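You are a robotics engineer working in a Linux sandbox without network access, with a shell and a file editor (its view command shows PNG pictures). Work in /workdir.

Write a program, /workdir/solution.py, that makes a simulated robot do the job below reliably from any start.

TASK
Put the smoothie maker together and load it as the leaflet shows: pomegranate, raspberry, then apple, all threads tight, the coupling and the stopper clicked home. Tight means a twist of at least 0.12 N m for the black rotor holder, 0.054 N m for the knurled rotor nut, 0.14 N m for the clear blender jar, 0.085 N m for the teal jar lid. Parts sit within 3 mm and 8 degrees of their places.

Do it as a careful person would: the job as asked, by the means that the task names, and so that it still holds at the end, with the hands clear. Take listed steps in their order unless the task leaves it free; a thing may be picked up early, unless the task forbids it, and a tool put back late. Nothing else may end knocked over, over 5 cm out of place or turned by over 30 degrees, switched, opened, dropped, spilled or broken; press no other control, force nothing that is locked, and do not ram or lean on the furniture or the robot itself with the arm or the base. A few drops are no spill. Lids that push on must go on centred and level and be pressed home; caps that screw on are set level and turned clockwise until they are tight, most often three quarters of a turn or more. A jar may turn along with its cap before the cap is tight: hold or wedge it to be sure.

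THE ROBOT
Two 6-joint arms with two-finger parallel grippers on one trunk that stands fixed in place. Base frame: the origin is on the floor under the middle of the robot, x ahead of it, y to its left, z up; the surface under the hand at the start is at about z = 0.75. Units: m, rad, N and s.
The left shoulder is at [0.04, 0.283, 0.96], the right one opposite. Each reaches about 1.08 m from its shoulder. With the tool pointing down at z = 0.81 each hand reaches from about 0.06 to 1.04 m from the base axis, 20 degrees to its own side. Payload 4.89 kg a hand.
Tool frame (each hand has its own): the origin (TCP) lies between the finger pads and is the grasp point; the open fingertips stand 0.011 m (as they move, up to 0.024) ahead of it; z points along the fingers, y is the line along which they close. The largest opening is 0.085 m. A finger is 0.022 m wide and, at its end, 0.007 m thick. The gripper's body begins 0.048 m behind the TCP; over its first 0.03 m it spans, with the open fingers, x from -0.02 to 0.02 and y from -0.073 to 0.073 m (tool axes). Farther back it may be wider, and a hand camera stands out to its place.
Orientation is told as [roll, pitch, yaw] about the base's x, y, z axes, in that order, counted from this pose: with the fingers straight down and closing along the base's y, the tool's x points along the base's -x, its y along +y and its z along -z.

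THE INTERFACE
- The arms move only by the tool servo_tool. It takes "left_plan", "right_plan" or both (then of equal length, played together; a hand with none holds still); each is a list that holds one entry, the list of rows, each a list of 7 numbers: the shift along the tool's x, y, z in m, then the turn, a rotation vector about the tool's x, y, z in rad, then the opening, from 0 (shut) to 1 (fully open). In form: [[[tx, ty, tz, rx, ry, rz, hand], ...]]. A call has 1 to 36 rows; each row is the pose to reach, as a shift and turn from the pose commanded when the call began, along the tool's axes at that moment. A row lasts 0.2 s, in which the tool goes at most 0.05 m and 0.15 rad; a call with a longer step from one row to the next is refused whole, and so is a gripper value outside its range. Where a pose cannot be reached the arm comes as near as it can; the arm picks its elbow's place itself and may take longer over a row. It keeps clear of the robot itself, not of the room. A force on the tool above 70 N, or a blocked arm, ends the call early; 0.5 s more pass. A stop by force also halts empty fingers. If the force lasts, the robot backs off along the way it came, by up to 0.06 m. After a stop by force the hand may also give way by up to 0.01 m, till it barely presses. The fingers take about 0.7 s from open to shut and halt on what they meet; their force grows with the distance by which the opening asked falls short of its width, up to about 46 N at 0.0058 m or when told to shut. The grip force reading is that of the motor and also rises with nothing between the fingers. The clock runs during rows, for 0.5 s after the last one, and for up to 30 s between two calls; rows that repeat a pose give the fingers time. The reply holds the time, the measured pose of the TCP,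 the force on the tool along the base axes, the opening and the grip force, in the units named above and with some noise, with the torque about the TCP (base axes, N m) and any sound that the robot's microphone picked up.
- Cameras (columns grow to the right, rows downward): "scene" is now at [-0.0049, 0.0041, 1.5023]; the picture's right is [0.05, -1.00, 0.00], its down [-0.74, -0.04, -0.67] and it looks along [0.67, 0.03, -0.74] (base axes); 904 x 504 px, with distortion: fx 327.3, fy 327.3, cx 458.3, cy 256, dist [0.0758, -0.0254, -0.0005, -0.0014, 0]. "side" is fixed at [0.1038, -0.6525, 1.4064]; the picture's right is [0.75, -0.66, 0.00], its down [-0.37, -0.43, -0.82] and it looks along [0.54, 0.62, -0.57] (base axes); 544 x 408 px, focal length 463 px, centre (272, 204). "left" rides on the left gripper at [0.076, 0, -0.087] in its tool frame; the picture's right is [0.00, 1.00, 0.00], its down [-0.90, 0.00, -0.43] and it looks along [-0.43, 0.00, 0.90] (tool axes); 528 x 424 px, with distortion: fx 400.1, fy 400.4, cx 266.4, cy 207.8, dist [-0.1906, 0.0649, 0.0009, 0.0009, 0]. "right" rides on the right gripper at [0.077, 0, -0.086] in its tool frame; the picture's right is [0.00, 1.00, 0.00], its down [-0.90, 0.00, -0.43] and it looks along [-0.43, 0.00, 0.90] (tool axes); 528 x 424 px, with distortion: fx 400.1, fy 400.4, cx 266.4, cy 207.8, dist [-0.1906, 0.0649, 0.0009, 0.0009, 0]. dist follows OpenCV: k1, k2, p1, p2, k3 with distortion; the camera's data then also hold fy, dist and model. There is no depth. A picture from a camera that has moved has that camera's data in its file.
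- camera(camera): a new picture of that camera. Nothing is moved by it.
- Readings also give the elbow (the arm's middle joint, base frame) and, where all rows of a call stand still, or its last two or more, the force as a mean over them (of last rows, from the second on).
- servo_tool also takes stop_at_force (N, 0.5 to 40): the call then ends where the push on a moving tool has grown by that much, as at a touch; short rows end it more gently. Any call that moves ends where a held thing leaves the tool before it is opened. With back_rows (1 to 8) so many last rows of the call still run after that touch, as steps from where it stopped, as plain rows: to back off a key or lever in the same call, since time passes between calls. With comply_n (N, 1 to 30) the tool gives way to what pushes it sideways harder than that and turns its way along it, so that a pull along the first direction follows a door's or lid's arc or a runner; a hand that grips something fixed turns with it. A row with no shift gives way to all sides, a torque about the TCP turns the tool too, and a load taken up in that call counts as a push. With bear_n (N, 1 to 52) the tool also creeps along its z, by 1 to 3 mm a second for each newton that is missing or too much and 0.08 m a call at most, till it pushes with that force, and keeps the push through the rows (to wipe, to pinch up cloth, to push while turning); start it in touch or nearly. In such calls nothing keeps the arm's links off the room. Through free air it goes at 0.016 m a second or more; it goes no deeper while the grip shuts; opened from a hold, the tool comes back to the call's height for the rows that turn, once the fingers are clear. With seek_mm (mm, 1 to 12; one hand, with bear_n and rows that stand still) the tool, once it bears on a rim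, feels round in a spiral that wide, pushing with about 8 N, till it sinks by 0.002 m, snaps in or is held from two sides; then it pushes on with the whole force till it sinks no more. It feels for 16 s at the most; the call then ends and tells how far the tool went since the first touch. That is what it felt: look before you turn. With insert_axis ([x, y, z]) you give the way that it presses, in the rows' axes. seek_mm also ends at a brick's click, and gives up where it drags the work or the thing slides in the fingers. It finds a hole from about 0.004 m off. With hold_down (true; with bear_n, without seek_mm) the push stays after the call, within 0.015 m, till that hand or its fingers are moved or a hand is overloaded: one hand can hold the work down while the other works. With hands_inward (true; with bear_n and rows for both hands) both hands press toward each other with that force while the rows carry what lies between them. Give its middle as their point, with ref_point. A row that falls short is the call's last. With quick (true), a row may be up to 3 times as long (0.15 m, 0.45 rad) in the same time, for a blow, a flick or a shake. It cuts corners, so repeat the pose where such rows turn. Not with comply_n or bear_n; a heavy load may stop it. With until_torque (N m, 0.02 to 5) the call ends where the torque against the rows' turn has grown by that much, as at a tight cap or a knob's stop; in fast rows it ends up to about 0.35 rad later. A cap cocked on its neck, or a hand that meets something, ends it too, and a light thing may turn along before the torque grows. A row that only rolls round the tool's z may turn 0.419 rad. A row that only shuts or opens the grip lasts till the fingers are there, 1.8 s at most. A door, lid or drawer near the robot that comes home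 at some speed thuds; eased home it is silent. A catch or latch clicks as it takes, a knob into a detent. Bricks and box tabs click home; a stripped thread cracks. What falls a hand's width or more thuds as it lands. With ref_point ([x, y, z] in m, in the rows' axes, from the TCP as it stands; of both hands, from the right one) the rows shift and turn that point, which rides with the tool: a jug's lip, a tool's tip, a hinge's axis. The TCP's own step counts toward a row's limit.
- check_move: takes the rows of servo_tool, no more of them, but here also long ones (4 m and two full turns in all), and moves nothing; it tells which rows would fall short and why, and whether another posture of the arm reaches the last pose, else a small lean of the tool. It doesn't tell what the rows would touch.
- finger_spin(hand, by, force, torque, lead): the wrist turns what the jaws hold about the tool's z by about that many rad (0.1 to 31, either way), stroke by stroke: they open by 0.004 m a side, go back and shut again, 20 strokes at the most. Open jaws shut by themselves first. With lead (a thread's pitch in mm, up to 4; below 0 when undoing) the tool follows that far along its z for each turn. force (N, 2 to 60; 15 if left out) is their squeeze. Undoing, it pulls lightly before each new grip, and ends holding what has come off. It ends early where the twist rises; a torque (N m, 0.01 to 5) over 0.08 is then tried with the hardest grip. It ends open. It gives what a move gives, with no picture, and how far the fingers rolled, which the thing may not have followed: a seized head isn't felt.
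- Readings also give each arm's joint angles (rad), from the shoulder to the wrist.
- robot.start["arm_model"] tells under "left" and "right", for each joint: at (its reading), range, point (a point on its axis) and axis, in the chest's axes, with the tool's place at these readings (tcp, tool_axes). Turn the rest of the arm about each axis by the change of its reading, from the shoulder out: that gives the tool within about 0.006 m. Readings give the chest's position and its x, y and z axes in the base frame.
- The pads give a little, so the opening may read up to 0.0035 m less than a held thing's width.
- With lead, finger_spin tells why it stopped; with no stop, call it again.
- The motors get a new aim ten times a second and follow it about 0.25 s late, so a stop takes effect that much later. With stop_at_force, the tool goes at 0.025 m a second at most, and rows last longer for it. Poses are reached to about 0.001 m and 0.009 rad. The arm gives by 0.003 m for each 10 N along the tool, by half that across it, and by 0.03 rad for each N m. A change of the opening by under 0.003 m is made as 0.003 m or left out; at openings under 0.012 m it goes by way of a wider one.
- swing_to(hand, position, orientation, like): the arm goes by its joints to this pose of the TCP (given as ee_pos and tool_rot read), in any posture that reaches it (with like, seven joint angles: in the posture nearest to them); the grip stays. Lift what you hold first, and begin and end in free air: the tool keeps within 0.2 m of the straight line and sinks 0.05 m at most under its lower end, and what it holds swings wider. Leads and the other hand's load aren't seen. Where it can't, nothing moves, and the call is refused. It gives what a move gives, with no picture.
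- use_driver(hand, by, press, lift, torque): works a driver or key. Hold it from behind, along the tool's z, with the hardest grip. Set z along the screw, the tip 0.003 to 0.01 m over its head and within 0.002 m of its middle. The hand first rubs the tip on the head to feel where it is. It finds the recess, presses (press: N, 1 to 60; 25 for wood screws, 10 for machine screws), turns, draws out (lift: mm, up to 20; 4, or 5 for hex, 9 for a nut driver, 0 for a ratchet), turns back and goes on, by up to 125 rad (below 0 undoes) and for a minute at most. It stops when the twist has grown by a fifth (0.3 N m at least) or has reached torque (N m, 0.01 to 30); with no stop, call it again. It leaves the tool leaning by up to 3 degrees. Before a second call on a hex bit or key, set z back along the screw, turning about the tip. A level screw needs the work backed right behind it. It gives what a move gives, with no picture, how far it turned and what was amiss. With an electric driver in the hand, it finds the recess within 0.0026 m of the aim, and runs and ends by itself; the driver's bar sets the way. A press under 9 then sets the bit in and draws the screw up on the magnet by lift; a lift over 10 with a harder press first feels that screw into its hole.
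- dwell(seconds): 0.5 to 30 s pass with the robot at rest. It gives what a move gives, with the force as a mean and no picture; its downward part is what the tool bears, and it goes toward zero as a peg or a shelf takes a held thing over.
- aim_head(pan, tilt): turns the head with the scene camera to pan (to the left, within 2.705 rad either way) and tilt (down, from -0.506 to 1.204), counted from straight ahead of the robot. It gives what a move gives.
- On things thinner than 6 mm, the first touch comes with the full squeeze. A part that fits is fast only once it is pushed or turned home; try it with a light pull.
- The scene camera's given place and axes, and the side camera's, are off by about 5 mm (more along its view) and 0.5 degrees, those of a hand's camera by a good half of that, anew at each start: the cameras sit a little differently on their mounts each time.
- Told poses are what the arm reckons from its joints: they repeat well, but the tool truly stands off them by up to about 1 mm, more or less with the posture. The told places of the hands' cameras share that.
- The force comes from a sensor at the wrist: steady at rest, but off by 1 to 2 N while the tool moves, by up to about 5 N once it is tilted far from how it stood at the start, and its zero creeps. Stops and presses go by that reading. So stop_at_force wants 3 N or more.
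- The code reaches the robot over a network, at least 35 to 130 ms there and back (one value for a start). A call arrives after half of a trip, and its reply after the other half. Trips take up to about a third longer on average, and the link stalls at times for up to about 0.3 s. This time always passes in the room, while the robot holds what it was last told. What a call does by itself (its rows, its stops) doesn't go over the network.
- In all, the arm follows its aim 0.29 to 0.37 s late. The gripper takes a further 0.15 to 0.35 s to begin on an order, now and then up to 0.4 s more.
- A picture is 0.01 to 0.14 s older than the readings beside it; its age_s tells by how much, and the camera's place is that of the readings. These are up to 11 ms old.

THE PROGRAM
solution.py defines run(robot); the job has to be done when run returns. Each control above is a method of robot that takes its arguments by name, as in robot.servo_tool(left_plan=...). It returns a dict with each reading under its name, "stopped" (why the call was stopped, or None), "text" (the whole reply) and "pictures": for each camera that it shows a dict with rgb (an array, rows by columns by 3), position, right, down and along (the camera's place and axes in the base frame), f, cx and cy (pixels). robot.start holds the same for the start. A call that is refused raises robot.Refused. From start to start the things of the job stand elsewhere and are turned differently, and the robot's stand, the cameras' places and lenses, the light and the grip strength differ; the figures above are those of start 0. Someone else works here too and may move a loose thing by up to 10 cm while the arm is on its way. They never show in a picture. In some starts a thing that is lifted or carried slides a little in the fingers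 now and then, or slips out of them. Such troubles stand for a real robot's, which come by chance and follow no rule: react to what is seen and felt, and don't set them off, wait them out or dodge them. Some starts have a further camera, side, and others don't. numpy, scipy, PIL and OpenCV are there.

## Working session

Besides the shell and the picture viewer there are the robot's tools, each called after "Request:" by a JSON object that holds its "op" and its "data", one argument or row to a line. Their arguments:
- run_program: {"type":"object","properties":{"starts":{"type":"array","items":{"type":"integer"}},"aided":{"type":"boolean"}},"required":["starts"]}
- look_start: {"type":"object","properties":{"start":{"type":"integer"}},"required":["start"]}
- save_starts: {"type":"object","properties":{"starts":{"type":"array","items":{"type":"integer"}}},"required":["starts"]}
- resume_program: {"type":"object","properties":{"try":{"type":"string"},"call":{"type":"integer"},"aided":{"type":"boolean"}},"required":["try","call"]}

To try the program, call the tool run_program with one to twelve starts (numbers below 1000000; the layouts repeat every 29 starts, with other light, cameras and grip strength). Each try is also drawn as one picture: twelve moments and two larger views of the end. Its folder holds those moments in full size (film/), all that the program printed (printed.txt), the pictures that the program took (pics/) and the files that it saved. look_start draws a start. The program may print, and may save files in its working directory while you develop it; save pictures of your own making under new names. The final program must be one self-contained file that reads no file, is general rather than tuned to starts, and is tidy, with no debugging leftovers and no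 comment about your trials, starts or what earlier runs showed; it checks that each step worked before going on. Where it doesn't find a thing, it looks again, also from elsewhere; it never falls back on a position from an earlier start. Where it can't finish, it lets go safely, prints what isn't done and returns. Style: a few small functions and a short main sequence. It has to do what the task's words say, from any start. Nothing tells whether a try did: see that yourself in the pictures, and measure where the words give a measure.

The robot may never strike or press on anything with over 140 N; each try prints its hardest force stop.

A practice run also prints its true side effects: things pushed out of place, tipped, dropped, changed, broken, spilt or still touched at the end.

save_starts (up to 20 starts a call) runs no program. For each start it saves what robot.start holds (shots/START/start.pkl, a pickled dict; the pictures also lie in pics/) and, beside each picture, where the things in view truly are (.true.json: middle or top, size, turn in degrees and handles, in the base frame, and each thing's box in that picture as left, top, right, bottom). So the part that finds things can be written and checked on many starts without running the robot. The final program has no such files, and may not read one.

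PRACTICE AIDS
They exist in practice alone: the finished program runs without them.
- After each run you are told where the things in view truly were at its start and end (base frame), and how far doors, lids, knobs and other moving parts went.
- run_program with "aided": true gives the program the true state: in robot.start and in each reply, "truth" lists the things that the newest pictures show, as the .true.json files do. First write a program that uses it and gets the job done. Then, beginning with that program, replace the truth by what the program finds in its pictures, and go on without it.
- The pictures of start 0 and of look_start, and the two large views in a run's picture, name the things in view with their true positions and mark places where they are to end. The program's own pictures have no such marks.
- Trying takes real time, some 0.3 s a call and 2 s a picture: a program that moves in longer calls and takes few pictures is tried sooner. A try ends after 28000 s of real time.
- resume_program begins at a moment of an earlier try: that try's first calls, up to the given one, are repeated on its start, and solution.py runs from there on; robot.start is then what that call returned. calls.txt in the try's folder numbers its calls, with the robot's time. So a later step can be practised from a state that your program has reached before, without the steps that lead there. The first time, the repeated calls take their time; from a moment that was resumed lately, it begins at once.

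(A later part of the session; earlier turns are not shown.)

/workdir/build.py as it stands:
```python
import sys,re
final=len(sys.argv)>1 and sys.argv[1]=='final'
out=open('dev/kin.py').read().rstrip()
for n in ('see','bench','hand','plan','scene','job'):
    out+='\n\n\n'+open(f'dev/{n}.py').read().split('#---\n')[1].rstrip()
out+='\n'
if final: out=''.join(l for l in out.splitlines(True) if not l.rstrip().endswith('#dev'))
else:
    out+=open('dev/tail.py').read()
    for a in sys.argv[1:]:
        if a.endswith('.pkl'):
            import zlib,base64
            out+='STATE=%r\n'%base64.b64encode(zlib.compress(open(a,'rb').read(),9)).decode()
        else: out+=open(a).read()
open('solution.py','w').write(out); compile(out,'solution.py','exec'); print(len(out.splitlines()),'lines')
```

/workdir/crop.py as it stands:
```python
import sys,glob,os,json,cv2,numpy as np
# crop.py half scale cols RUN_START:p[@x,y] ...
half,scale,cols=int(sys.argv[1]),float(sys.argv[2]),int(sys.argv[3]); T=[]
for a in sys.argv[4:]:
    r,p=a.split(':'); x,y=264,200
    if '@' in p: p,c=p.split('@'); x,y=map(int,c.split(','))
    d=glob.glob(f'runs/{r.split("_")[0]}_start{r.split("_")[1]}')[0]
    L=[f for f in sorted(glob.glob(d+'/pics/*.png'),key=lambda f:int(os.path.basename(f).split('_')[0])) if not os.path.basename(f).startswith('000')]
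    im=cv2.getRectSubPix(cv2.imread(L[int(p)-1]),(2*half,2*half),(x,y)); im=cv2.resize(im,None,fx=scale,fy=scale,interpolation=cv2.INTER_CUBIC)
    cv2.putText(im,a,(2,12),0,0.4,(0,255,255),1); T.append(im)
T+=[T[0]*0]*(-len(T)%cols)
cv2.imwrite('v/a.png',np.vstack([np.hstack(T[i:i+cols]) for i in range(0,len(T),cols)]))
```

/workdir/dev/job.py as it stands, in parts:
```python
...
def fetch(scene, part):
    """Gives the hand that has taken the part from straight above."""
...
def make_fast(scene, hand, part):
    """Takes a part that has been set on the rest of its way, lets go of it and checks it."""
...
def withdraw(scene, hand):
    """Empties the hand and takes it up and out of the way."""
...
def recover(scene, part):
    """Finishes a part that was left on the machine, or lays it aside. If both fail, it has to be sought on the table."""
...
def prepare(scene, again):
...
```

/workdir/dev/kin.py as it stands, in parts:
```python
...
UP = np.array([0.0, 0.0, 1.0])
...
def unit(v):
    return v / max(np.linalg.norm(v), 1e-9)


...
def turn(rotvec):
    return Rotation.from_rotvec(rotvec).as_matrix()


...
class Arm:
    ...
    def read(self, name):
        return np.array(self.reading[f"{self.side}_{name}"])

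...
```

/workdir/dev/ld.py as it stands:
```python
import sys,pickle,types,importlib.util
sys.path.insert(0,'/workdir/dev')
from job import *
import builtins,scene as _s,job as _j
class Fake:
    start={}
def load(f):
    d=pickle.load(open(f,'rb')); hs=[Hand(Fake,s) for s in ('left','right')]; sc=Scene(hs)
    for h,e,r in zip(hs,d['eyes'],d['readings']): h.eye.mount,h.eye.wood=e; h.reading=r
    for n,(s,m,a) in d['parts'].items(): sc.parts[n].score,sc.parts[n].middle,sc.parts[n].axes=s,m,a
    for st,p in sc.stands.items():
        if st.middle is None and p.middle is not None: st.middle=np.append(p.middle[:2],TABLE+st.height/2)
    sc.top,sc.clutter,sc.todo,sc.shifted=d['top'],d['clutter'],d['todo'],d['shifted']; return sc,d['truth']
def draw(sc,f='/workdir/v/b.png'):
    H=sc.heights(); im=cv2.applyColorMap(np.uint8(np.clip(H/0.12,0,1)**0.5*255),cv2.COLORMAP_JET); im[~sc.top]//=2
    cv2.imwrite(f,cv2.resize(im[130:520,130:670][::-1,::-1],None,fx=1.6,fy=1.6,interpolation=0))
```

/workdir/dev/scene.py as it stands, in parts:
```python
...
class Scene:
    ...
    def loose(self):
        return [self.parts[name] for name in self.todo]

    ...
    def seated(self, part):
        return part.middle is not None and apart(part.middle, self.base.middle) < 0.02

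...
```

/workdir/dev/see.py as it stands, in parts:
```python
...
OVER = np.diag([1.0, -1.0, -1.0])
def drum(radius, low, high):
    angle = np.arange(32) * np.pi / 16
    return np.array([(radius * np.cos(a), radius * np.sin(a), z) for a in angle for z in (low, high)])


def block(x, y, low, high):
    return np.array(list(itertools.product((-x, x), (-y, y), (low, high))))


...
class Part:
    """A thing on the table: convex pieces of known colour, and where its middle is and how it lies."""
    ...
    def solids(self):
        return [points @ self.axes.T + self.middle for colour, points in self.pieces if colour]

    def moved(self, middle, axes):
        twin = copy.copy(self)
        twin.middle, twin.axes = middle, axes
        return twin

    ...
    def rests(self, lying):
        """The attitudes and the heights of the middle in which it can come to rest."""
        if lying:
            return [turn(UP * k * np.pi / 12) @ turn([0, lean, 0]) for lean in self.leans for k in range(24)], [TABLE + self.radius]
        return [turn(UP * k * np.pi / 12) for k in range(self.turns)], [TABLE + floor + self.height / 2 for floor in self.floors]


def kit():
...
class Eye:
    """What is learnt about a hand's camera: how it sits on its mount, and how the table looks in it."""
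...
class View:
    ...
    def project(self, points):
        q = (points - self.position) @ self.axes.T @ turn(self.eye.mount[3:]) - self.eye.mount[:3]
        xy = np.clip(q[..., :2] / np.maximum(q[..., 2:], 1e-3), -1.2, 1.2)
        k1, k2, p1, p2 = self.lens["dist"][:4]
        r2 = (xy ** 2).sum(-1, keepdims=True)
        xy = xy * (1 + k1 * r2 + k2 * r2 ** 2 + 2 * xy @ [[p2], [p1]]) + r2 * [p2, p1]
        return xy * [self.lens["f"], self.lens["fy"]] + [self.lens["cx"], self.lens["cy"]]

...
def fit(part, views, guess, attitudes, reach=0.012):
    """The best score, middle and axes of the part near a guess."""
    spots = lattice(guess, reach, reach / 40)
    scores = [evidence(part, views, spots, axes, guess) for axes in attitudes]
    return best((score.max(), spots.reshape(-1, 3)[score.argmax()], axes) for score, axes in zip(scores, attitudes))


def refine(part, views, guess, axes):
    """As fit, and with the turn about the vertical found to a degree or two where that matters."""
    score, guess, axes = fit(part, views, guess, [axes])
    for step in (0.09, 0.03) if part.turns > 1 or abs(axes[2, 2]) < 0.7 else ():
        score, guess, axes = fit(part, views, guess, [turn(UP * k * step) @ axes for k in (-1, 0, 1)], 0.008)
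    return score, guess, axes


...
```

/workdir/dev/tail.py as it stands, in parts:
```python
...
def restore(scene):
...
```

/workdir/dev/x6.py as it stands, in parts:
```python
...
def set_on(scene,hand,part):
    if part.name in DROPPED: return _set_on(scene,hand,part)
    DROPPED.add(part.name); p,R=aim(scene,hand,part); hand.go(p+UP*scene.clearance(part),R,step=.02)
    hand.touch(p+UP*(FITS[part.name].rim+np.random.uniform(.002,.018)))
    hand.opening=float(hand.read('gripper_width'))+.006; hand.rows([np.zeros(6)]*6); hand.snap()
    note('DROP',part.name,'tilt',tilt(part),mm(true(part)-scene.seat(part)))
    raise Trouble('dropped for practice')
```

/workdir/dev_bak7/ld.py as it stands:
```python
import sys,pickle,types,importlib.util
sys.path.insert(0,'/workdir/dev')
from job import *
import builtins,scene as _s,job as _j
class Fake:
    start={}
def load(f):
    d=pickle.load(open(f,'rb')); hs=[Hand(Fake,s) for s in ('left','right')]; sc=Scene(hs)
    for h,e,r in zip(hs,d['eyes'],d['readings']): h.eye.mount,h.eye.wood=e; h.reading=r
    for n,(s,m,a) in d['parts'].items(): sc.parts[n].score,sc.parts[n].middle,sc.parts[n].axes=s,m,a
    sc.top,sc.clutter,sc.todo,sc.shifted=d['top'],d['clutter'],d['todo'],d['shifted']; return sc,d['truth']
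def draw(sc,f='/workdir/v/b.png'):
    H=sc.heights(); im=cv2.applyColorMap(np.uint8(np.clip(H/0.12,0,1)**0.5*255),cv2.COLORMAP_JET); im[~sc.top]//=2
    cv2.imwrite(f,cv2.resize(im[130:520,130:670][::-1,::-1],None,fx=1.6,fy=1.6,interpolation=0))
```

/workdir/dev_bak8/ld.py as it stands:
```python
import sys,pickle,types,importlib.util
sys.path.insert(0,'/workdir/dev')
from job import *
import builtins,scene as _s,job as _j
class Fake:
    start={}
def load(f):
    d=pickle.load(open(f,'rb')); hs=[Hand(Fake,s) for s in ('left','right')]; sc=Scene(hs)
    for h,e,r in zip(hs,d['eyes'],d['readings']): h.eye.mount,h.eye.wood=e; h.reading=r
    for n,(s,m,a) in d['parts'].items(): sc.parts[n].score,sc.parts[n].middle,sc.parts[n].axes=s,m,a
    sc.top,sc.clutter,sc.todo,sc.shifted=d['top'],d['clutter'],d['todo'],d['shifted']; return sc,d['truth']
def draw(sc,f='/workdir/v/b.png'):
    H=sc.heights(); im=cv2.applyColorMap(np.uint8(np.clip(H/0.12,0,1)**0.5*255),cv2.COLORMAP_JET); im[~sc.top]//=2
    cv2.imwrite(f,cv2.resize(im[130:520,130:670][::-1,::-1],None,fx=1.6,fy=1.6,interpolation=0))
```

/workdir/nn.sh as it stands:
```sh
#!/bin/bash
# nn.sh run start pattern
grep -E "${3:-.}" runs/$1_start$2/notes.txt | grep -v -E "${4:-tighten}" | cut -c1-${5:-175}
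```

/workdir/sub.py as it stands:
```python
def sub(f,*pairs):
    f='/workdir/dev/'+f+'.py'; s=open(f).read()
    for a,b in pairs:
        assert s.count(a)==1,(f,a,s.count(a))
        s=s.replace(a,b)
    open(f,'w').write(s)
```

```bash
cd /workdir && ./nn.sh 071 308 "TROUBLE|rotor|MOVED|held" "survey" 190 | head -60
```

```text
[80 t197 p25] >> ['stopped in row 1 (left hand): the held thing left the tool; the commanded pose is now the measured one']
[80 t197 p25] TROUBLE the left hand was stopped: stopped in row 1 (left hand): the held thing left the tool; the commanded pose is now the measured one ['assemble', 'prepare', 'make_room', '
[136 t289 p47] again rotor 0.37 0.38
[153 t331 p51] held 3.6 ring true [1.3,-1.9,-2.5] tilt 5 w 0.0041
[174 t369 p55] held 1.0 jar true [0.8,-0.1,-1.0] tilt 90 w 0.0583
[196 t417 p59] held 0.0 jar true [2.0,0.1,1.5] tilt 0 w 0.0589
[219 t454 p64] held 0.0 coupling true [-0.3,-0.4,0.3] tilt 1 w 0.0157
[232 t472 p64] >> ['the right tool went since the first touch: [0.0015, 0.0001, -0.0099]', 'heard: snap', 'stopped in row 4 (right hand): it sank and bears again, or is held from two sides; 
[232 t472 p64]   seek 2.500 foot 0.0663 [1.5,0.2]  or is held from two sides; th
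[272 t542 p69] held 11.4 holder true [0.2,0.2,-4.9] tilt 1 w 0.0589
[272 t542 p69] TROUBLE the holder has slid in the fingers ['assemble', 'go_on', 'set_on']
[276 t549 p70] held 12.4 holder true [0.8,-0.1,-4.5] tilt 1 w 0.0589
[335 t648 p92] again rotor 0.37 0.38
[353 t685 p97] held 0.0 holder true [-2.3,0.4,0.6] tilt 0 w 0.0589
[360 t700 p97] >> ['the right tool went since the first touch: [0.0022, 0.0005, -0.0078]', 'stopped in row 4 (right hand): it sank and bears again, or is held from two sides; the commanded p
[360 t700 p97]   seek 2.500 foot 0.0728 [2.2,0.5]  or is held from two sides; th
[361 t700 p97] MOVED base [0.0,-3.0,0.0] tilt 0 last seen 360 at [0.765, 0.015, 0.788]
[361 t712 p97] >> ['the right tool went since the first touch: [0.0024, -0.003, -0.0035]', 'stopped in row 4 (right hand): it sank and bears again, or is held from two sides; the commanded p
[361 t712 p97]   seek 5 foot 0.0689 [4.6,-2.6]  or is held from two sides; th
[362 t712 p97] MOVED base [3.0,1.0,0.0] tilt 0 last seen 361 at [0.768, 0.016, 0.788]
[406 t783 p102] held 5.0 ring true [0.4,-0.1,2.5] tilt 3 w 0.0065
[549 t998 p109] locate rotor was 0.37 near 0.60 far 0.60 e[0.8,0.8,0.0] moved [-0.8,3.1,0.0]
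[553 t1003 p110] hover rotor left m 4 tilt 0.000 score 0.56 [0.6,0.0,0.0] e[1.4,0.8,0.0]
[556 t1010 p110] gripped rotor 0.0265 [-0.6,-0.0,0.5]
[564 t1019 p113] held 0.0 rotor true [-0.0,-0.5,-0.2] tilt 1 w 0.0265
[571 t1028 p113] set rotor left foot 0.1209 [0.2,-0.2] [-0.6,-0.2,0.8] -0.010
[573 t1036 p113] >> ['the left tool went since the first touch: [-0.0016, 0.0006, 0.0001]', 'stopped in row 4 (left hand): it sank and bears again, or is held from two sides; the commanded p
[573 t1036 p113]   seek 2.500 foot 0.1045 [-1.7,0.4]  or is held from two sides; th
[580 t1044 p114] check rotor 0.41 [-1.8,-0.6,0.0] e[2.4,-0.1,0.0] 0
[580 t1044 p114] DONE rotor
[603 t1087 p119] held 1.0 nut true [1.0,-0.1,-0.3] tilt 1 w 0.0205
[780 t1441 p124] held 0.0 jar true [-0.3,-1.0,0.9] tilt 0 w 0.0583
[862 t1585 p129] held 0.0 pomegranate true [0.0,-0.3,0.7] tilt 0 w 0.0464
[898 t1647 p135] held 0.0 raspberry true [0.7,0.0,0.1] tilt 0 w 0.0459
[934 t1708 p141] held 0.0 apple true [-0.4,-0.3,0.3] tilt 0 w 0.0459
[970 t1770 p147] held 1.0 lid true [0.1,-0.0,0.3] tilt 0 w 0.0583
[1046 t1912 p152] held 0.0 stopper true [0.6,-0.2,0.3] tilt 0 w 0.0243
```

```bash
cd /workdir && grep -n -A28 "^def assemble" dev/job.py | cut -c1-150; ls runs/071_start308/*.pkl | tr '\n' ' '; grep DONE runs/071_start308/notes.txt | head -4
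```

```text
434:def assemble(scene, again):
435-    if restore(scene): return go_on(scene)  #dev
436-    for hand in scene.hands:
437-        withdraw(scene, hand)
438-    if scene.seated(scene.loose()[0]):
439-        return recover(scene, scene.loose()[0])
440-    prepare(scene, again)
441-    go_on(scene)  #dev
442-def go_on(scene):  #dev
443-    for part in scene.loose():
444-        hand = fetch(scene, part)
445-        set_on(scene, hand, part)
446-        make_fast(scene, hand, part)
447-
448-
449-def run(robot):
450-    robot = Log(robot)  #dev
451-    scene, troubles = Scene([Hand(robot, side) for side in ("left", "right")]), collections.Counter()
452-    while scene.todo and troubles[scene.todo[0]] < TRIES:
453-        try:
454-            assemble(scene, again=bool(troubles))
455-        except (Trouble, robot.Refused) as trouble:
456-            print("Trouble:", trouble)
457-            troubles[scene.todo[0]] += 1
458-            dump(scene, trouble)  #dev
459-    for hand in scene.hands:
460-        with contextlib.suppress(Trouble, robot.Refused):
461-            withdraw(scene, hand)
462-    print("Not done: " + ", ".join(scene.todo) if scene.todo else "The smoothie maker is put together and loaded.")
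runs/071_start308/scene1025.pkl runs/071_start308/scene1071.pkl runs/071_start308/scene136.pkl runs/071_start308/scene199.pkl runs/071_start308/scene249.pkl runs/071_start308/scene272.pkl runs/071_start308/scene335.pkl runs/071_start308/scene387.pkl runs/071_start308/scene41.pkl runs/071_start308/scene543.pkl runs/071_start308/scene580.pkl runs/071_start308/scene760.pkl runs/071_start308/scene80.pkl runs/071_start308/scene842.pkl runs/071_start308/scene876.pkl runs/071_start308/scene912.pkl runs/071_start308/scene948.pkl [199 t422 p59] DONE None
[249 t500 p64] DONE coupling
[335 t648 p92] DONE None
[387 t755 p97] DONE holder
```

```bash
cd /workdir && cat > dev/x9.py <<'E'

_assemble = assemble
def assemble(scene, again):
    if restore(scene): again = True
    for hand in scene.hands: withdraw(scene, hand)
    if scene.seated(scene.loose()[0]): return recover(scene, scene.loose()[0])
    prepare(scene, again)
    part = scene.loose()[0]
    hand = fetch(scene, part); set_on(scene, hand, part); make_fast(scene, hand, part)
    scene.todo.clear()
E
python3 build.py runs/071_start308/scene543.pkl dev/x9.py; cat dev/x4.py dev/x5.py dev/x6.py
```

```text
1458 lines

_aim=aim; DROPPED=set(); RNG=np.random.default_rng()
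def aim(scene,hand,part):
    if part.name not in DROPPED:
        DROPPED.add(part.name); p,R=hand.pose(); a=RNG.uniform(0,6.28)
        hand.go(p+UP*RNG.uniform(.08,.2)); p,R=hand.pose()
        Q=turn(np.array([np.cos(a),np.sin(a),0])*RNG.uniform(0,.45))@R
        if hand.reaches(p,Q): hand.go(p,Q)
        hand.opening=float(hand.read('gripper_width'))+.01; hand.rows([np.zeros(6)]*8); hand.snap()
        note('DROP',part.name,'h %.2f'%(p[2]-TABLE),'tilt',tilt(part),mm(true(part)-p))
        raise Trouble('dropped for practice')
    return _aim(scene,hand,part)

_screw=screw
def screw(hand,part):
    _screw(hand,part); T=[]
    for k in range(8):
        if hand.roll(*hand.pose())<-2.4: regrip(hand)
        hand.rows([[0,0,0,0,0,.02*(k+1)*(j+1)/2] for j in range(2)],bear_n=6+2*k,ref_point=[float(x) for x in hand.offset]); T.append(hand.torque())
    hand.snap(); note('OVER',part.name,np.array(T).round(2),G.truth['base'].get('yaw'),extra(hand))

_set_on=set_on; DROPPED=set()
def set_on(scene,hand,part):
    if part.name in DROPPED: return _set_on(scene,hand,part)
    DROPPED.add(part.name); p,R=aim(scene,hand,part); hand.go(p+UP*scene.clearance(part),R,step=.02)
    hand.touch(p+UP*(FITS[part.name].rim+np.random.uniform(.002,.018)))
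    hand.opening=float(hand.read('gripper_width'))+.006; hand.rows([np.zeros(6)]*6); hand.snap()
    note('DROP',part.name,'tilt',tilt(part),mm(true(part)-scene.seat(part)))
    raise Trouble('dropped for practice')
```

Request:
{"op": "resume_program", "data": {
  "try": "070_start308",
  "call": 364,
  "aided": true
}}

```text
start 308: the program ran to its end; ended at 1301 s after 323 calls; force stops 0; side effects: none; picture: runs/072_start308/film.png
truly, at the start (base frame, m): white motor base middle [0.765, 0.018, 0.788], turned 0.0 degrees; pink sealing ring middle [0.615, 0.159, 0.768], turned -90.0 degrees; steel rotor middle [0.706, 0.158, 0.771], turned -90.0 degrees; frozen pomegranate puck middle [0.771, -0.094, 0.763], turned -144.0 degrees; frozen raspberry puck middle [0.6, 0.003, 0.763], turned -80.0 degrees; frozen apple puck middle [0.675, -0.108, 0.763], turned 154.0 degrees; orange drive coupling middle [0.584, -0.117, 0.757], turned -135.0 degrees; black rotor holder middle [0.497, 0.11, 0.777], turned -13.0 degrees; knurled rotor nut middle [0.658, -0.035, 0.756], turned 46.0 degrees; clear blender jar middle [0.898, 0.134, 0.779], turned -92.0 degrees; teal jar lid middle [0.464, 0.009, 0.76], turned -89.0 degrees; white stopper middle [0.513, -0.065, 0.759], turned 47.0 degrees; small drying board middle [0.658, 0.159, 0.76], turned -90.0 degrees; long white plate middle [0.7, -0.23, 0.753], turned -90.0 degrees; red bottle cap middle [0.58, -0.395, 0.758], turned -90.0 degrees; pink bottle cap middle [0.645, -0.395, 0.758], turned -90.0 degrees
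truly, at the end (base frame, m): white motor base middle [0.765, 0.018, 0.788], turned 0.0 degrees; pink sealing ring middle [0.765, 0.018, 0.843], turned -21.0 degrees; steel rotor middle [0.765, 0.017, 0.859], turned -142.0 degrees; frozen pomegranate puck middle [0.771, -0.094, 0.763], turned -144.0 degrees; frozen raspberry puck middle [0.6, 0.003, 0.763], turned -80.0 degrees; frozen apple puck middle [0.675, -0.108, 0.763], turned 154.0 degrees; orange drive coupling middle [0.765, 0.018, 0.823], turned -76.0 degrees; black rotor holder middle [0.765, 0.018, 0.844], turned -118.0 degrees; knurled rotor nut middle [0.658, -0.035, 0.756], turned 46.0 degrees; clear blender jar middle [0.52, -0.319, 0.811], turned 96.0 degrees; teal jar lid middle [0.464, 0.009, 0.76], turned -89.0 degrees; white stopper middle [0.513, -0.065, 0.759], turned 47.0 degrees; black carrying handle middle [0.575, -0.67, 0.77], turned -90.0 degrees
Trouble: the rotor is not in the grip
Trouble: the rotor is not in the grip
Trouble: the rotor is not in the grip
The smoothie maker is put together and loaded.
```

```bash
cd /workdir && grep -vE "survey|again " runs/072_start308/notes.txt | cut -c1-220; grep -E "stop_at_force=6" runs/072_start308/log.txt | cut -c1-260
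```

```text
[544 t0 p0] MOVED base [-3.0,2.0,0.0] tilt 0 last seen None at [0.765, 0.018, 0.788]
[544 t0 p0] MOVED ring [-3.0,2.0,0.0] tilt 0 last seen None at [0.765, 0.018, 0.843]
[544 t0 p0] MOVED rotor [20.0,-8.0,-8.0] tilt 180 last seen None at [0.725, 0.152, 0.763]
[544 t0 p0] MOVED coupling [-3.0,2.0,0.0] tilt 0 last seen None at [0.765, 0.018, 0.823]
[544 t0 p0] MOVED holder [-3.0,2.0,0.0] tilt 0 last seen None at [0.765, 0.018, 0.844]
[599 t776 p22] DONE None
[602 t793 p23] locate rotor was 0.37 near 0.41 far 0.61 e[0.2,0.9,8.0] moved [18.6,-4.8,0.0]
[606 t798 p24] hover rotor left m 4 tilt 0.000 score 0.56 [0.0,-3.0,0.0] e[0.2,-2.1,8.0]
[609 t805 p24] gripped rotor 0.0 [-0.0,-0.2,1.4]
[609 t805 p24] TROUBLE the rotor is not in the grip ['assemble', 'fetch', 'take']
[664 t895 p46] sought rotor 0.42 False [0.726,0.1515,0.762] e[1.0,-0.5,-1.0] 180
[668 t922 p47] locate rotor was 0.37 near 0.65 far 0.65 e[1.1,-0.1,-1.0] moved [0.1,0.4,0.0]
[672 t927 p48] hover rotor left m 2 tilt 0.460 score 0.60 [-0.3,0.6,0.0] e[0.8,0.5,-1.0]
[675 t932 p48] MOVED board [-3.0,1.0,0.0] tilt 0 last seen 674 at [0.654, 0.16, 0.76]
[675 t934 p48] gripped rotor 0.0149 [-0.4,-0.6,2.3]
[675 t934 p48] TROUBLE the rotor is not in the grip ['assemble', 'prepare', 'make_room', 'take']
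[731 t1028 p70] sought rotor 0.41 False [0.7233,0.1526,0.762] e[1.3,-0.4,-1.0] 179
[735 t1055 p71] locate rotor was 0.37 near 0.63 far 0.63 e[0.9,-0.2,-1.0] moved [-0.4,0.2,0.0]
[739 t1061 p72] hover rotor left m 2 tilt 0.700 score 0.61 [0.6,0.3,0.0] e[1.5,0.1,-1.0]
[742 t1066 p72] MOVED board [-2.0,2.0,0.0] tilt 0 last seen 675 at [0.652, 0.162, 0.76]
[742 t1068 p72] gripped rotor 0.0149 [-0.0,-0.4,1.6]
[742 t1068 p72] TROUBLE the rotor is not in the grip ['assemble', 'prepare', 'make_room', 'take']
[798 t1162 p94] sought rotor 0.42 False [0.7212,0.1532,0.762] e[1.2,0.2,-1.0] 180
[802 t1190 p95] locate rotor was 0.37 near 0.63 far 0.63 e[1.0,0.3,-1.0] moved [-0.2,0.1,0.0]
[806 t1196 p96] hover rotor left m 1 tilt 0.000 score 0.48 [-1.5,0.9,0.0] e[-0.5,1.2,-1.0]
[809 t1202 p96] gripped rotor 0.0284 [-0.1,-0.5,0.3]
[815 t1209 p98] held 0.0 rotor true [-1.5,-0.4,-0.4] tilt 180 w 0.0284
[816 t1211 p98] put rotor [0.4,-0.1,-0.6]
[818 t1214 p98] DONE None
[825 t1236 p99] locate rotor was 0.37 near 0.54 far 0.54 e[-0.6,-0.6,0.0] moved [-1.0,0.6,0.0]
[829 t1241 p100] hover rotor right m 4 tilt 0.000 score 0.47 [0.3,0.0,0.0] e[-0.3,-0.6,0.0]
[832 t1248 p100] gripped rotor 0.0289 [-0.4,-0.4,0.2]
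[838 t1257 p102] locate ring was 0.43 near 0.27 far 0.27 e[-1.3,-0.5,0.0] moved [-2.4,0.3,0.0]
[840 t1258 p103] held 0.0 rotor true [-2.5,-0.3,0.6] tilt 180 w 0.0289
[851 t1271 p103] set rotor right foot 0.1213 [0.1,-0.2] [0.1,1.4,1.5] 0.013
[852 t1274 p103]   bear foot 0.1213 [-0.1,1.4,3.0]
[853 t1281 p103] >> ['the right tool went since the first touch: [0.0032, -0.0002, -0.0171]', 'stopped in row 4 (right hand): it sank and bears again, or is held from two sides; the commanded pose is now the measured one
[853 t1281 p103]   seek 2.500 foot 0.1041 [3.5,-0.5]  or is held from two sides; th
[860 t1289 p104] check rotor 0.32 [-0.6,0.9,0.0] e[-0.9,0.1,0.0] 180
[860 t1289 p104] DONE rotor
608 servo_ stop_at_force=6 t803.6 n17 g40 L [0.7252,0.1529,0.7907] [0.004,-0.007,1.078] F[0.0,-0.1,0.2] T[0.02,0.01,0.0] w0.0405 
674 servo_ stop_at_force=6 t932.5 n17 g40 L [0.7193,0.155,0.7839] [-0.003,0.48,2.648] F[0.7,-0.2,0.2] T[0.0,0.11,-0.02] w0.04 
741 servo_ stop_at_force=6 t1066.0 n17 g40 L [0.7127,0.1577,0.7828] [0.002,0.778,2.65] F[0.7,0.0,0.8] T[-0.01,0.14,-0.06] w0.0408 
808 servo_ stop_at_force=6 t1200.9 n17 g40 L [0.721,0.153,0.7813] [-0.002,-0.004,2.642] F[0.1,-0.1,0.4] T[0.03,0.02,0.0] w0.0405 
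831 servo_ stop_at_force=6 t1246.2 n17 g40 R [0.5789,-0.12,0.7751] [-0.006,0.003,0.504] F[0.1,0.4,-0.3] T[-0.06,0.01,0.01] w0.0405 
```

```bash
cd /workdir && grep -h "held.*rotor" runs/0[3-7]*/notes.txt | awk '{print "tilt",$(NF-2),"w",$NF}' | awk '{t=($2>90)?"inv":"up"; print t, substr($4,1,5)}' | sort | uniq -c; grep -h "MOVED \(board\|ring\|rotor\)" runs/0[3-7]*/notes.txt | awk '{gsub(/[\[\]]/,"",$6); split($6,a,","); if (a[1]^2+a[2]^2>400 && a[3]^2<2) print}' | cut -c1-140 | head -20; python3 crop.py 70 3.2 4 072_308:96 072_308:97 072_308:100 072_308:101 072_308:103 072_308:104 071_308:110 071_308:111 071_308:113 071_308:114 072_308:99 071_308:109
```

```text
      1 inv 0.026
      2 inv 0.028
     10 up 0.025
     33 up 0.026
      1 up 0.027
     20 up 0.028
[200 t423 p47] MOVED rotor -20.0,3.0,0.0 tilt 0 last seen 199 at [0.561, 0.063, 0.755]
```

View /workdir/v/a.png

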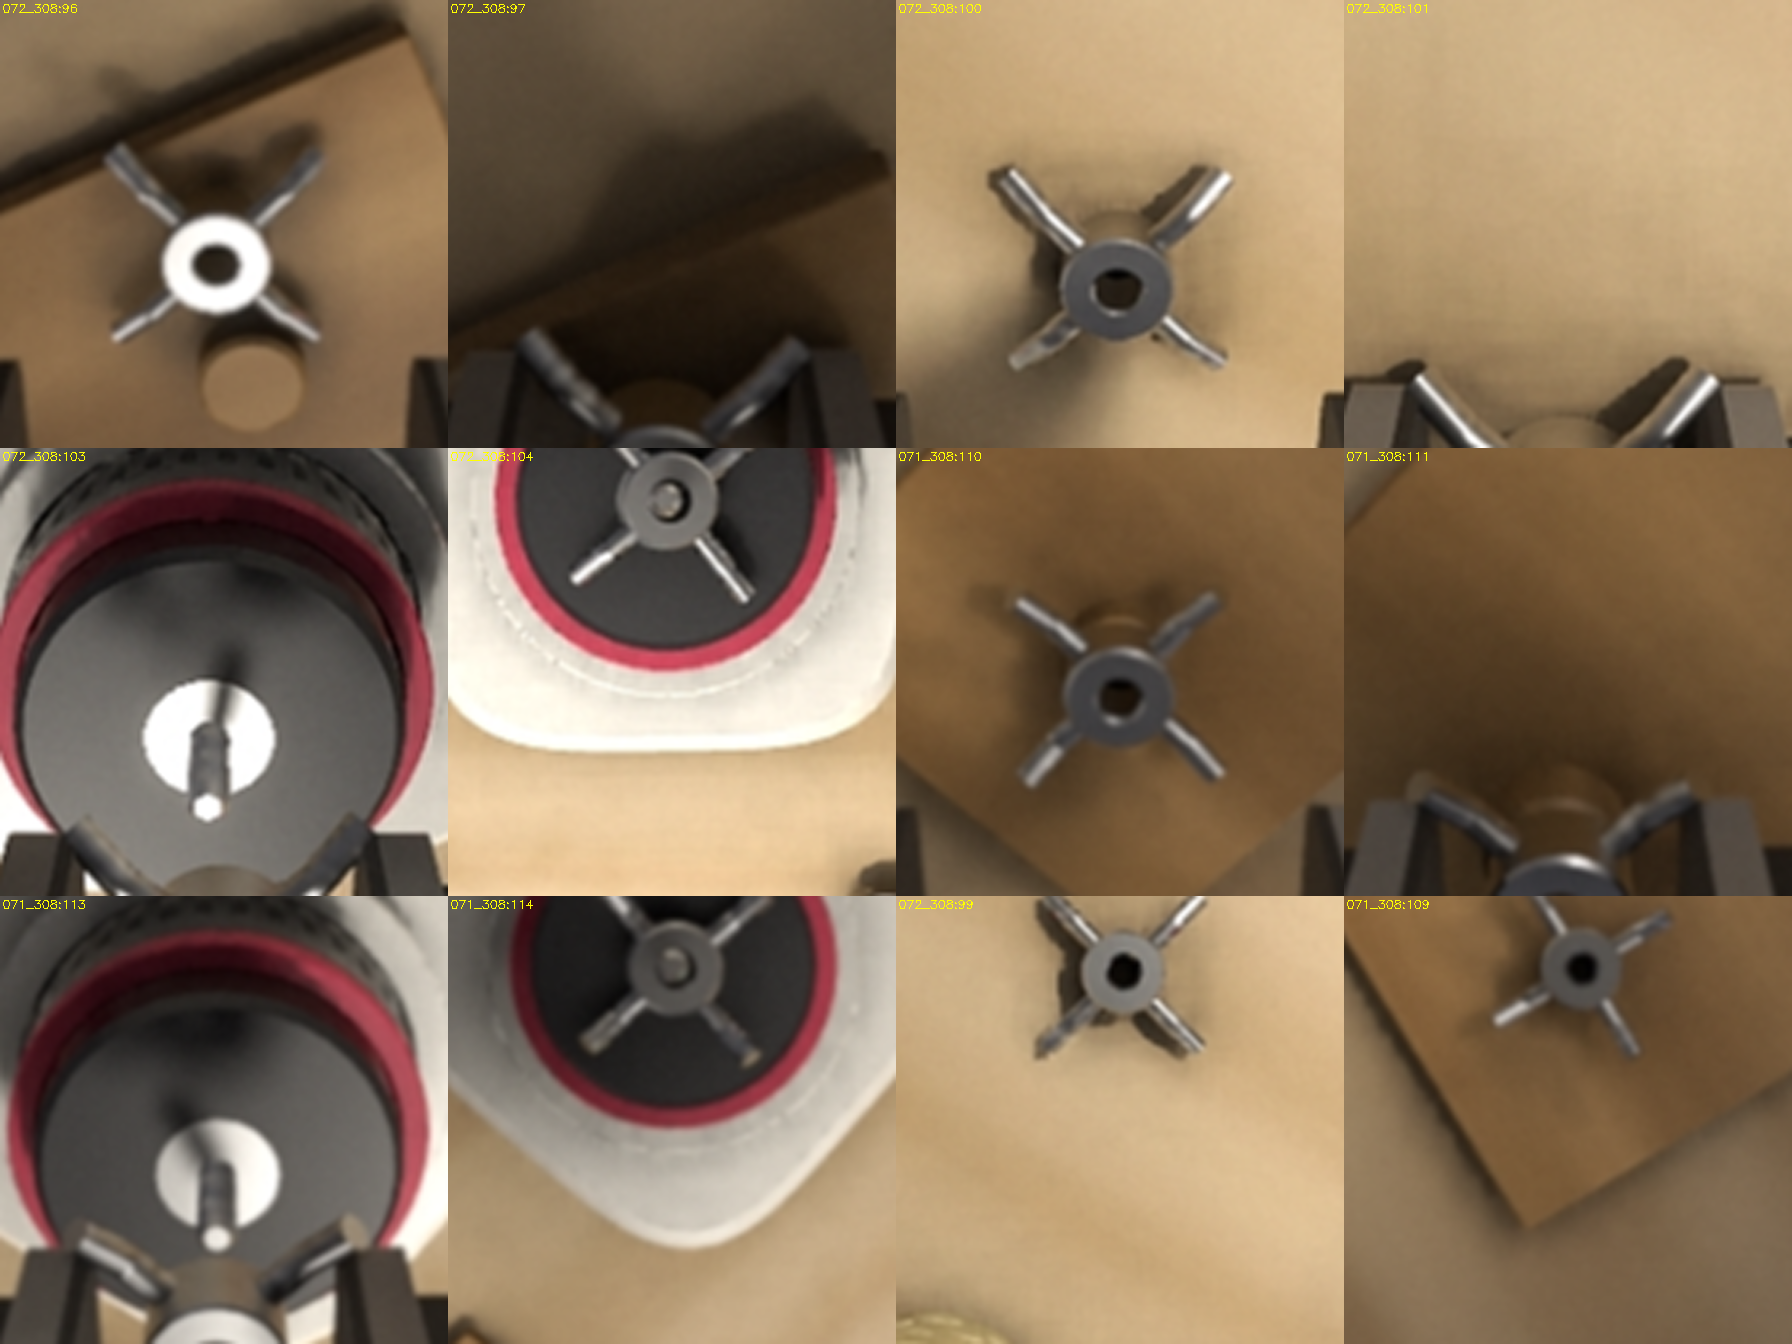

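```bash
cd /workdir && cat dev/data.py; cat > dev/t30.py <<'E'
import sys,pickle,glob,re,os,json; sys.path.insert(0,'/workdir/dev')
import builtins; builtins.note=lambda *a:None; builtins.err=builtins.tilt=builtins.mm=lambda *a:""
from data import *
from ld import *
def cases():
    out=[]
    for d in sorted(glob.glob('/workdir/runs/0[4-7]*_start*')):
        if not os.path.exists(d+'/notes.txt'): continue
        N=open(d+'/notes.txt').read(); hs=re.findall(r'\[(\d+) t\d+ p(\d+)\] hover rotor (\w+) m \d tilt ([\d.]+)',N)
        pk=sorted(glob.glob(d+'/scene*.pkl'),key=lambda f:int(re.findall(r'scene(\d+)',f)[0]))
        if not hs or not pk: continue
        L=[f for f in sorted(glob.glob(d+'/pics/*.png'),key=lambda f:int(os.path.basename(f).split('_')[0])) if not os.path.basename(f).startswith('000')]
        for n,p,side,t in hs:
            before=[f for f in pk if int(re.findall(r'scene(\d+)',f)[0])<int(n)]
            if not before or int(p)>len(L) or side not in L[int(p)-1]: continue
            D=pickle.load(open(before[-1],'rb')); e=Eye(); e.mount,e.wood=D['eyes'][side=='right']
            T=D['truth'].get('rotor')
            if not T: continue
            c=json.load(open(L[int(p)-1][:-3]+'json')); c['rgb']=cv2.imread(L[int(p)-1])[...,::-1]
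            out.append((d.split('/')[-1]+':'+p,View(c,e),np.array(T['centre']),T['tilt']>90,float(t)))
    return out
def model(zin,zk,zt,rt,w,h):
    arm=lambda a,b:np.array([(r,y,z+dz) for r,z in (a,b) for y in (-w,w) for dz in (-h,h)])
    segs=[arm((0.005,zin),(0.012,zk)),arm((0.012,zk),(rt,zt))]
    P=Part('rotor',[('steel',drum(0.0065,0,0.01))]+[('steel',s@turn(UP*k*np.pi/2)) for k in range(4) for s in segs],turns=6,lone=True)
    P.pieces=P.top=[(c,p+UP*(P.height/2-0.005)) for c,p in P.pieces]; return P
if __name__=='__main__':
    C=cases(); print(len(C)); K=[]; P=model(.004,.005,.008,.0195,.0016,.0016)
    for name,v,m,inv,t in C[::-1]:
        if t>0.1: continue
        s,mid,ax=refine(P,[v],*fit(P,[v],m,[a@(OVER if inv else np.eye(3)) for a in P.rests(False)[0]])[1:])
        if s>0.4: K.append((v,mid,ax)); print(name,inv,round(s,2),((mid-m)*1000).round(1))
        if len(K)==12: break
    f=lambda x:-np.mean([fit(model(*x/1000),[v],m,[ax],0.003)[0] for v,m,ax in K])
    r=optimize.minimize(f,[4,5,8,19.5,1.6,1.6],method='Nelder-Mead',options=dict(maxfev=250,initial_simplex=np.array([4,5,8,19.5,1.6,1.6])+np.vstack([np.zeros(6),np.diag([1.5,1.5,1.5,1,.4,.4])])))
    print(r.x.round(2),r.fun)
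E
timeout 560 python3 dev/t30.py
```

```text
import json,glob,cv2,numpy as np,pickle,os,re
KEY={'base':'motor base','ring':'sealing ring','rotor':'steel rotor','pomegranate':'pomegranate puck','raspberry':'raspberry puck','apple':'apple puck','coupling':'coupling','holder':'holder','nut':'rotor nut','jar':'blender jar','lid':'jar lid','stopper':'stopper','plate':'white plate','board':'drying board'}
def load(f):
    d=json.load(open(f[:-4]+'.json')); d['rgb']=cv2.imread(f)[:,:,::-1].copy(); d['side']='left' if 'left' in os.path.basename(f) else 'right'; d['file']=f; return d
def pics(run): return [load(f) for f in sorted(glob.glob(run+'/pics/*.png')) if not os.path.basename(f).startswith('000') and ('left' in os.path.basename(f) or 'right' in os.path.basename(f))]
def things(start):
    T={}
    for f in glob.glob(f'/workdir/shots/{start%29}/pics/*.true.json'):
        d=json.load(open(f)); d=d if isinstance(d,list) else d['things']
        for t in d: T[(t['name'],tuple(t['centre']))]=t
    return list(T.values())
def truth(start):
    return {k:t for t in things(start) for k,n in KEY.items() if n in t['name']}
def proj(d,P):
    q=(P-np.array(d['position']))@np.array([d['right'],d['down'],d['along']]).T
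    x,y=q[:,0]/q[:,2],q[:,1]/q[:,2]; r=x*x+y*y; k=d['dist']; s=1+k[0]*r+k[1]*r*r
    return np.c_[d['cx']+d['f']*(x*s+2*k[2]*x*y+k[3]*(r+2*x*x)), d['cy']+d['fy']*(y*s+k[2]*(r+2*y*y)+2*k[3]*x*y)]
56
072_start308:100 True 0.54 [-0.2 -0.2  0. ]
072_start308:96 True 0.53 [-0.3  1.5  0. ]
072_start308:24 True 0.64 [1.8 0.9 0. ]
071_start308:110 False 0.61 [1.2 0.9 0. ]
069_start111:33 False 0.54 [ 0.9 -0.4  0. ]
068_start3:43 False 0.54 [-0.7 -1.6  0. ]
068_start10:41 False 0.57 [ 2.2 -2.1  0. ]
067_start107:99 False 0.46 [-2.2 -1.6  0. ]
067_start103:86 False 0.59 [0.2 0.5 0. ]
067_start102:61 False 0.56 [-0.8  0.3  0. ]
064_start27:172 False 0.57 [-1.2 -0.6  0. ]
064_start27:142 False 0.4 [0.9 1.2 0. ]
[ 3.7   3.23  5.42 18.29  0.6   1.59] -0.6206248206482329
```

```bash
cd /workdir && cat > dev/t31.py <<'E'
from t30 import *
C=cases(); T=[]; P=model(.0035,.0045,.008,.019,.0012,.0014)
rows=[]
for name,v,m,inv,t in C[::-1]:
    res=[refine(P,[v],*fit(P,[v],m,[a@F for a in P.rests(False)[0]])[1:]) for F in (np.eye(3),OVER)]
    slant=np.degrees(np.arccos(unit(v.position-m)[2])); a,b=res[int(inv)],res[1-int(inv)]
    rows.append((slant,name,inv,a[0],b[0]))
    if slant>33 and len(T)<12 and a[0]>.3:
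        c=v.project(a[1]); im=cv2.resize(cv2.getRectSubPix(np.ascontiguousarray(v.lens['rgb'][...,::-1]),(110,110),tuple(map(float,c))),None,fx=3.5,fy=3.5,interpolation=cv2.INTER_CUBIC)
        for s in P.moved(*a[1:]).solids(): cv2.polylines(im,[cv2.convexHull(np.int32((v.project(s)-c+55)*3.5))],True,(0,255,0),1)
        cv2.putText(im,'%s %.0f %s'%(name,slant,inv),(2,12),0,.45,(0,255,255)); T.append(im)
for r in sorted(rows): print('%.0f %s %s %.2f %.2f'%r,'BAD' if r[3]<r[4]+.02 else '')
T+=[T[0]*0]*(-len(T)%4); cv2.imwrite('/workdir/v/a.png',np.vstack([np.hstack(T[i:i+4]) for i in range(0,len(T),4)]))
E
cd dev && timeout 560 python3 t31.py | paste - - 
```

```text
0 072_start308:48 True 0.65 0.66 BAD	6 063_start27:28 False 0.68 0.69 BAD
6 061_start27:28 False 0.68 0.69 BAD	6 064_start27:28 False 0.70 0.71 BAD
6 061_start8:57 False 0.72 0.72 BAD	17 072_start308:72 True 0.70 0.68 
24 072_start308:24 True 0.66 0.62 	25 061_start5:67 False 0.45 0.43 BAD
25 054_start12:59 False 0.49 0.48 BAD	25 064_start18:169 False 0.49 0.48 BAD
25 067_start102:61 False 0.60 0.57 	25 054_start6:63 False 0.65 0.62 
26 071_start308:110 False 0.66 0.64 	26 061_start15:83 False 0.62 0.60 
26 054_start28:262 False 0.54 0.53 BAD	26 044_start7:59 False 0.65 0.63 
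26 061_start21:62 False 0.64 0.62 BAD	26 045_start7:59 False 0.61 0.59 
26 061_start19:109 False 0.54 0.52 	26 061_start5:32 False 0.63 0.61 
26 054_start2:67 False 0.58 0.56 BAD	26 061_start13:28 False 0.66 0.64 
26 054_start12:78 True 0.58 0.54 	26 054_start23:61 False 0.63 0.62 BAD
26 067_start103:86 False 0.65 0.62 	26 045_start0:51 False 0.48 0.47 BAD
26 061_start19:32 False 0.65 0.63 BAD	26 061_start27:55 False 0.43 0.42 BAD
26 061_start16:65 False 0.59 0.57 	26 061_start22:63 False 0.63 0.61 BAD
26 064_start27:142 False 0.43 0.42 BAD	26 061_start8:88 False 0.59 0.57 BAD
26 062_start25:48 False 0.63 0.61 	26 054_start14:67 False 0.45 0.44 BAD
26 045_start9:82 False 0.66 0.64 	26 044_start10:55 False 0.62 0.60 
26 064_start27:172 False 0.62 0.60 	26 061_start18:51 False 0.65 0.63 
26 068_start3:43 False 0.60 0.57 	26 064_start18:139 False 0.64 0.62 
26 054_start10:55 False 0.62 0.60 BAD	27 061_start17:55 False 0.64 0.62 BAD
27 068_start10:41 False 0.62 0.60 	27 069_start111:33 False 0.59 0.57 
27 054_start24:66 False 0.58 0.57 BAD	27 067_start107:99 False 0.51 0.51 BAD
27 072_start308:96 True 0.55 0.50 	27 054_start1:64 False 0.55 0.53 
27 054_start4:186 False 0.57 0.55 	27 072_start308:100 True 0.58 0.53 
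27 061_start13:66 False 0.56 0.55 BAD	27 054_start28:229 False 0.66 0.64 
37 067_start102:28 False 0.61 0.57 	37 061_start15:28 False 0.63 0.58 
66 068_start10:45 False 0.00 0.00 BAD	71 068_start3:47 False 0.00 0.00 BAD
```

View /workdir/v/a.png

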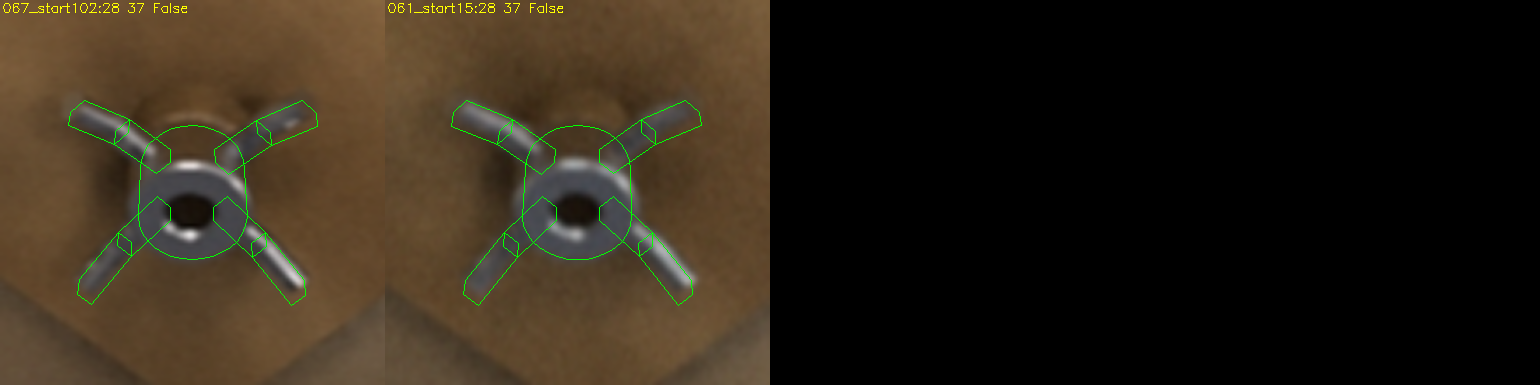

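```bash
cd /workdir && cat > /tmp/e.py <<'E'
import sys; sys.path.insert(0,'/workdir')
from sub import sub
sub('see',
 ('''        Part("rotor", [("steel", drum(0.0065, 0, 0.01)), ("steel", block(0.02, 0.002, 0.003, 0.007)),
                       ("steel", block(0.002, 0.02, 0.003, 0.007))], turns=6, floors=stand, leans=(), lone=True),
''','''        Part("rotor", [("steel", drum(0.0065, 0, 0.01))] + [("steel", blade @ turn(UP * k * np.pi / 2)) for k in range(4)],
             turns=6, floors=stand, leans=(), lone=True),
'''),
 ('''(0.016, 0.007, 0.0)
''','''(0.016, 0.007, 0.0)
    blade = block(0.0072, 0.0017, -0.0014, 0.0014) @ turn([0, 0.36, 0]) + [0.0125, 0, 0.0053]
'''))
E
python3 /tmp/e.py; cat > dev/t31.py <<'E'
from t30 import *
C=cases(); P=kit()['rotor']; print(P.radius,P.height,P.pieces[1][1].round(4)[[0,-1]]+UP*.005); rows=[]
for name,v,m,inv,t in C[::-1]:
    slant=np.degrees(np.arccos(unit(v.position-m)[2]))
    if not 15<slant<60: continue
    res=[refine(P,[v],*fit(P,[v],m,[a@F for a in P.rests(False)[0]])[1:]) for F in (np.eye(3),OVER)]
    a,b=res[int(inv)],res[1-int(inv)]; rows.append((inv,round(slant),round(a[0]-b[0],3)))
print(*sorted((int(a),b,float(c)) for a,b,c in rows))
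E
cd dev && timeout 560 python3 t31.py; grep -n -B1 -A14 "def examine" scene.py; grep -n -A13 "    def look" hand.py; grep -n -A8 "^def inspect\|^def look_close\|^def let_go\|^def grips" job.py
```

```text
0.019731641057066256 0.01 [[ 0.0063 -0.0017  0.0015]
 [ 0.0187  0.0017  0.0091]]
(0, 25, 0.001) (0, 25, 0.002) (0, 25, 0.006) (0, 25, 0.007) (0, 25, 0.008) (0, 26, -0.005) (0, 26, -0.003) (0, 26, -0.003) (0, 26, -0.002) (0, 26, -0.0) (0, 26, 0.001) (0, 26, 0.001) (0, 26, 0.001) (0, 26, 0.002) (0, 26, 0.002) (0, 26, 0.002) (0, 26, 0.002) (0, 26, 0.002) (0, 26, 0.002) (0, 26, 0.003) (0, 26, 0.003) (0, 26, 0.003) (0, 26, 0.003) (0, 26, 0.003) (0, 26, 0.003) (0, 26, 0.004) (0, 26, 0.004) (0, 26, 0.004) (0, 26, 0.005) (0, 26, 0.005) (0, 26, 0.005) (0, 26, 0.005) (0, 26, 0.007) (0, 27, -0.006) (0, 27, -0.005) (0, 27, -0.0) (0, 27, 0.001) (0, 27, 0.002) (0, 27, 0.002) (0, 27, 0.003) (0, 27, 0.004) (0, 27, 0.007) (0, 37, 0.01) (0, 37, 0.019) (1, 17, 0.018) (1, 24, 0.029) (1, 26, 0.022) (1, 27, 0.03) (1, 27, 0.036)
128-
129:    def examine(self, part, view):
130-        """Finds how a fallen part has come to rest, and tells whether this close picture was good enough for that."""
131-        before, height = part.middle, TABLE + part.middle[2] - part.foot()
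132-        standing, lying = (refine(part, [view], *fit(part, [view], part.middle + UP * (heights[0] - height), attitudes, 0.03)[1:])
133-                           for attitudes, heights in map(part.rests, (False, True)))
134-        note("examine", part.name, "%.2f %.2f %.2f" % (part.score, standing[0], lying[0]))  #dev
135-        if max(standing[0], lying[0]) < 0.55 * part.score:
136-            return False
137-        self.place(part, *(lying if lying[0] > standing[0] + 0.03 else standing)[1:])
138-        if part.stands() and upside_down(part, view):
139-            part.axes = part.axes @ OVER
140-        note("EXAMINED", part.name, "%.2f %.2f" % (standing[0], lying[0]), "seen %.0f" % np.degrees(np.arccos(part.axes[2, 2].clip(-1, 1))), "true", tilt(part), err(part, part.middle))  #dev
141-        part.fallen = apart(before, part.middle) > 0.01
142-        return not part.fallen
143-
108:    def look(self, room, target, distance, roll):
109-        """A picture of the target from as nearly above as the arm can manage, with about this roll of the wrist."""
110-        shape = gripper(self.opening, 0.085)
111-        for inward in np.arange(0, 2.0, 0.15):
112-            eye = target + distance * unit(UP + inward * unit((self.shoulder - target) * [1, 1, 0]))
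113-            poses = [pose for pose in gazes(eye, target) if room.margin(self, [pose], shape) > 3]
114-            if poses:
115-                self.travel(room, *min(poses, key=lambda pose: abs(self.roll(*pose) - roll)))
116-                self.grip(0.085)
117-                return self.snap()
118-        raise Trouble(f"the {self.side} hand finds no place to look from")
119-
120-    def touch(self, p, force=4):
121-        """Goes slowly to p and tells whether something was felt on the way."""
51:def inspect(scene, hand, part, judge, distance, roll):
52-    """Looks at the part, from one side after the other until a picture satisfies the judge."""
53-    if not any(judge(part, hand.look(use(scene, hand), part.middle, distance, roll)) for roll in (roll, *SIDES)):
54-        raise Trouble(f"the {part.name} is not where it was")
55-
56-
57-def close_in(scene, part, choose):
58-    """Brings a hand over the part, and again if it has been moved meanwhile. Gives the plan to take it, if there still is one."""
59-    plan = choose(part)
--
78:def look_close(scene, part):
79-    if part.name in FACES and (part.fallen or part.lies()):
80-        hand = min(scene.hands, key=lambda hand: apart(hand.shoulder, part.middle))
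81-        inspect(scene, hand, part, scene.examine, 0.15, hand.roll(*hand.pose()))
82-
83-
84:def grips(hand, part):
85-    return max(FITS[part.name].width - 0.007, 0.002) < hand.read("gripper_width") < FITS[part.name].width + 0.003
86-
87-
88-def take(part, plan, lift=0.02):
89-    """Goes in from over the part, grips it and lifts it."""
90-    hand = plan.hand
91-    hand.go(*way_in(plan.p, plan.R)[-1])
92-    G.hold.add(part.name)  #dev
--
106:def let_go(hand, middle):
107-    """Opens the fingers and draws the hand back from the part, which stays at middle."""
108-    part, (p, R) = hand.load, hand.pose()
109-    hand.grip(hand.read("gripper_width") + 0.011)
110-    hand.load, part.middle, part.axes = None, middle, R @ hand.axes
111-    part.axes = swing(part.axes[:, 2], unit(part.axes[:, 2] * ([1, 1, 0] if part.lies() else UP))) @ part.axes
112-    hand.go(p - R[:, 2] * HOVER, step=0.02)
113-
114-
```

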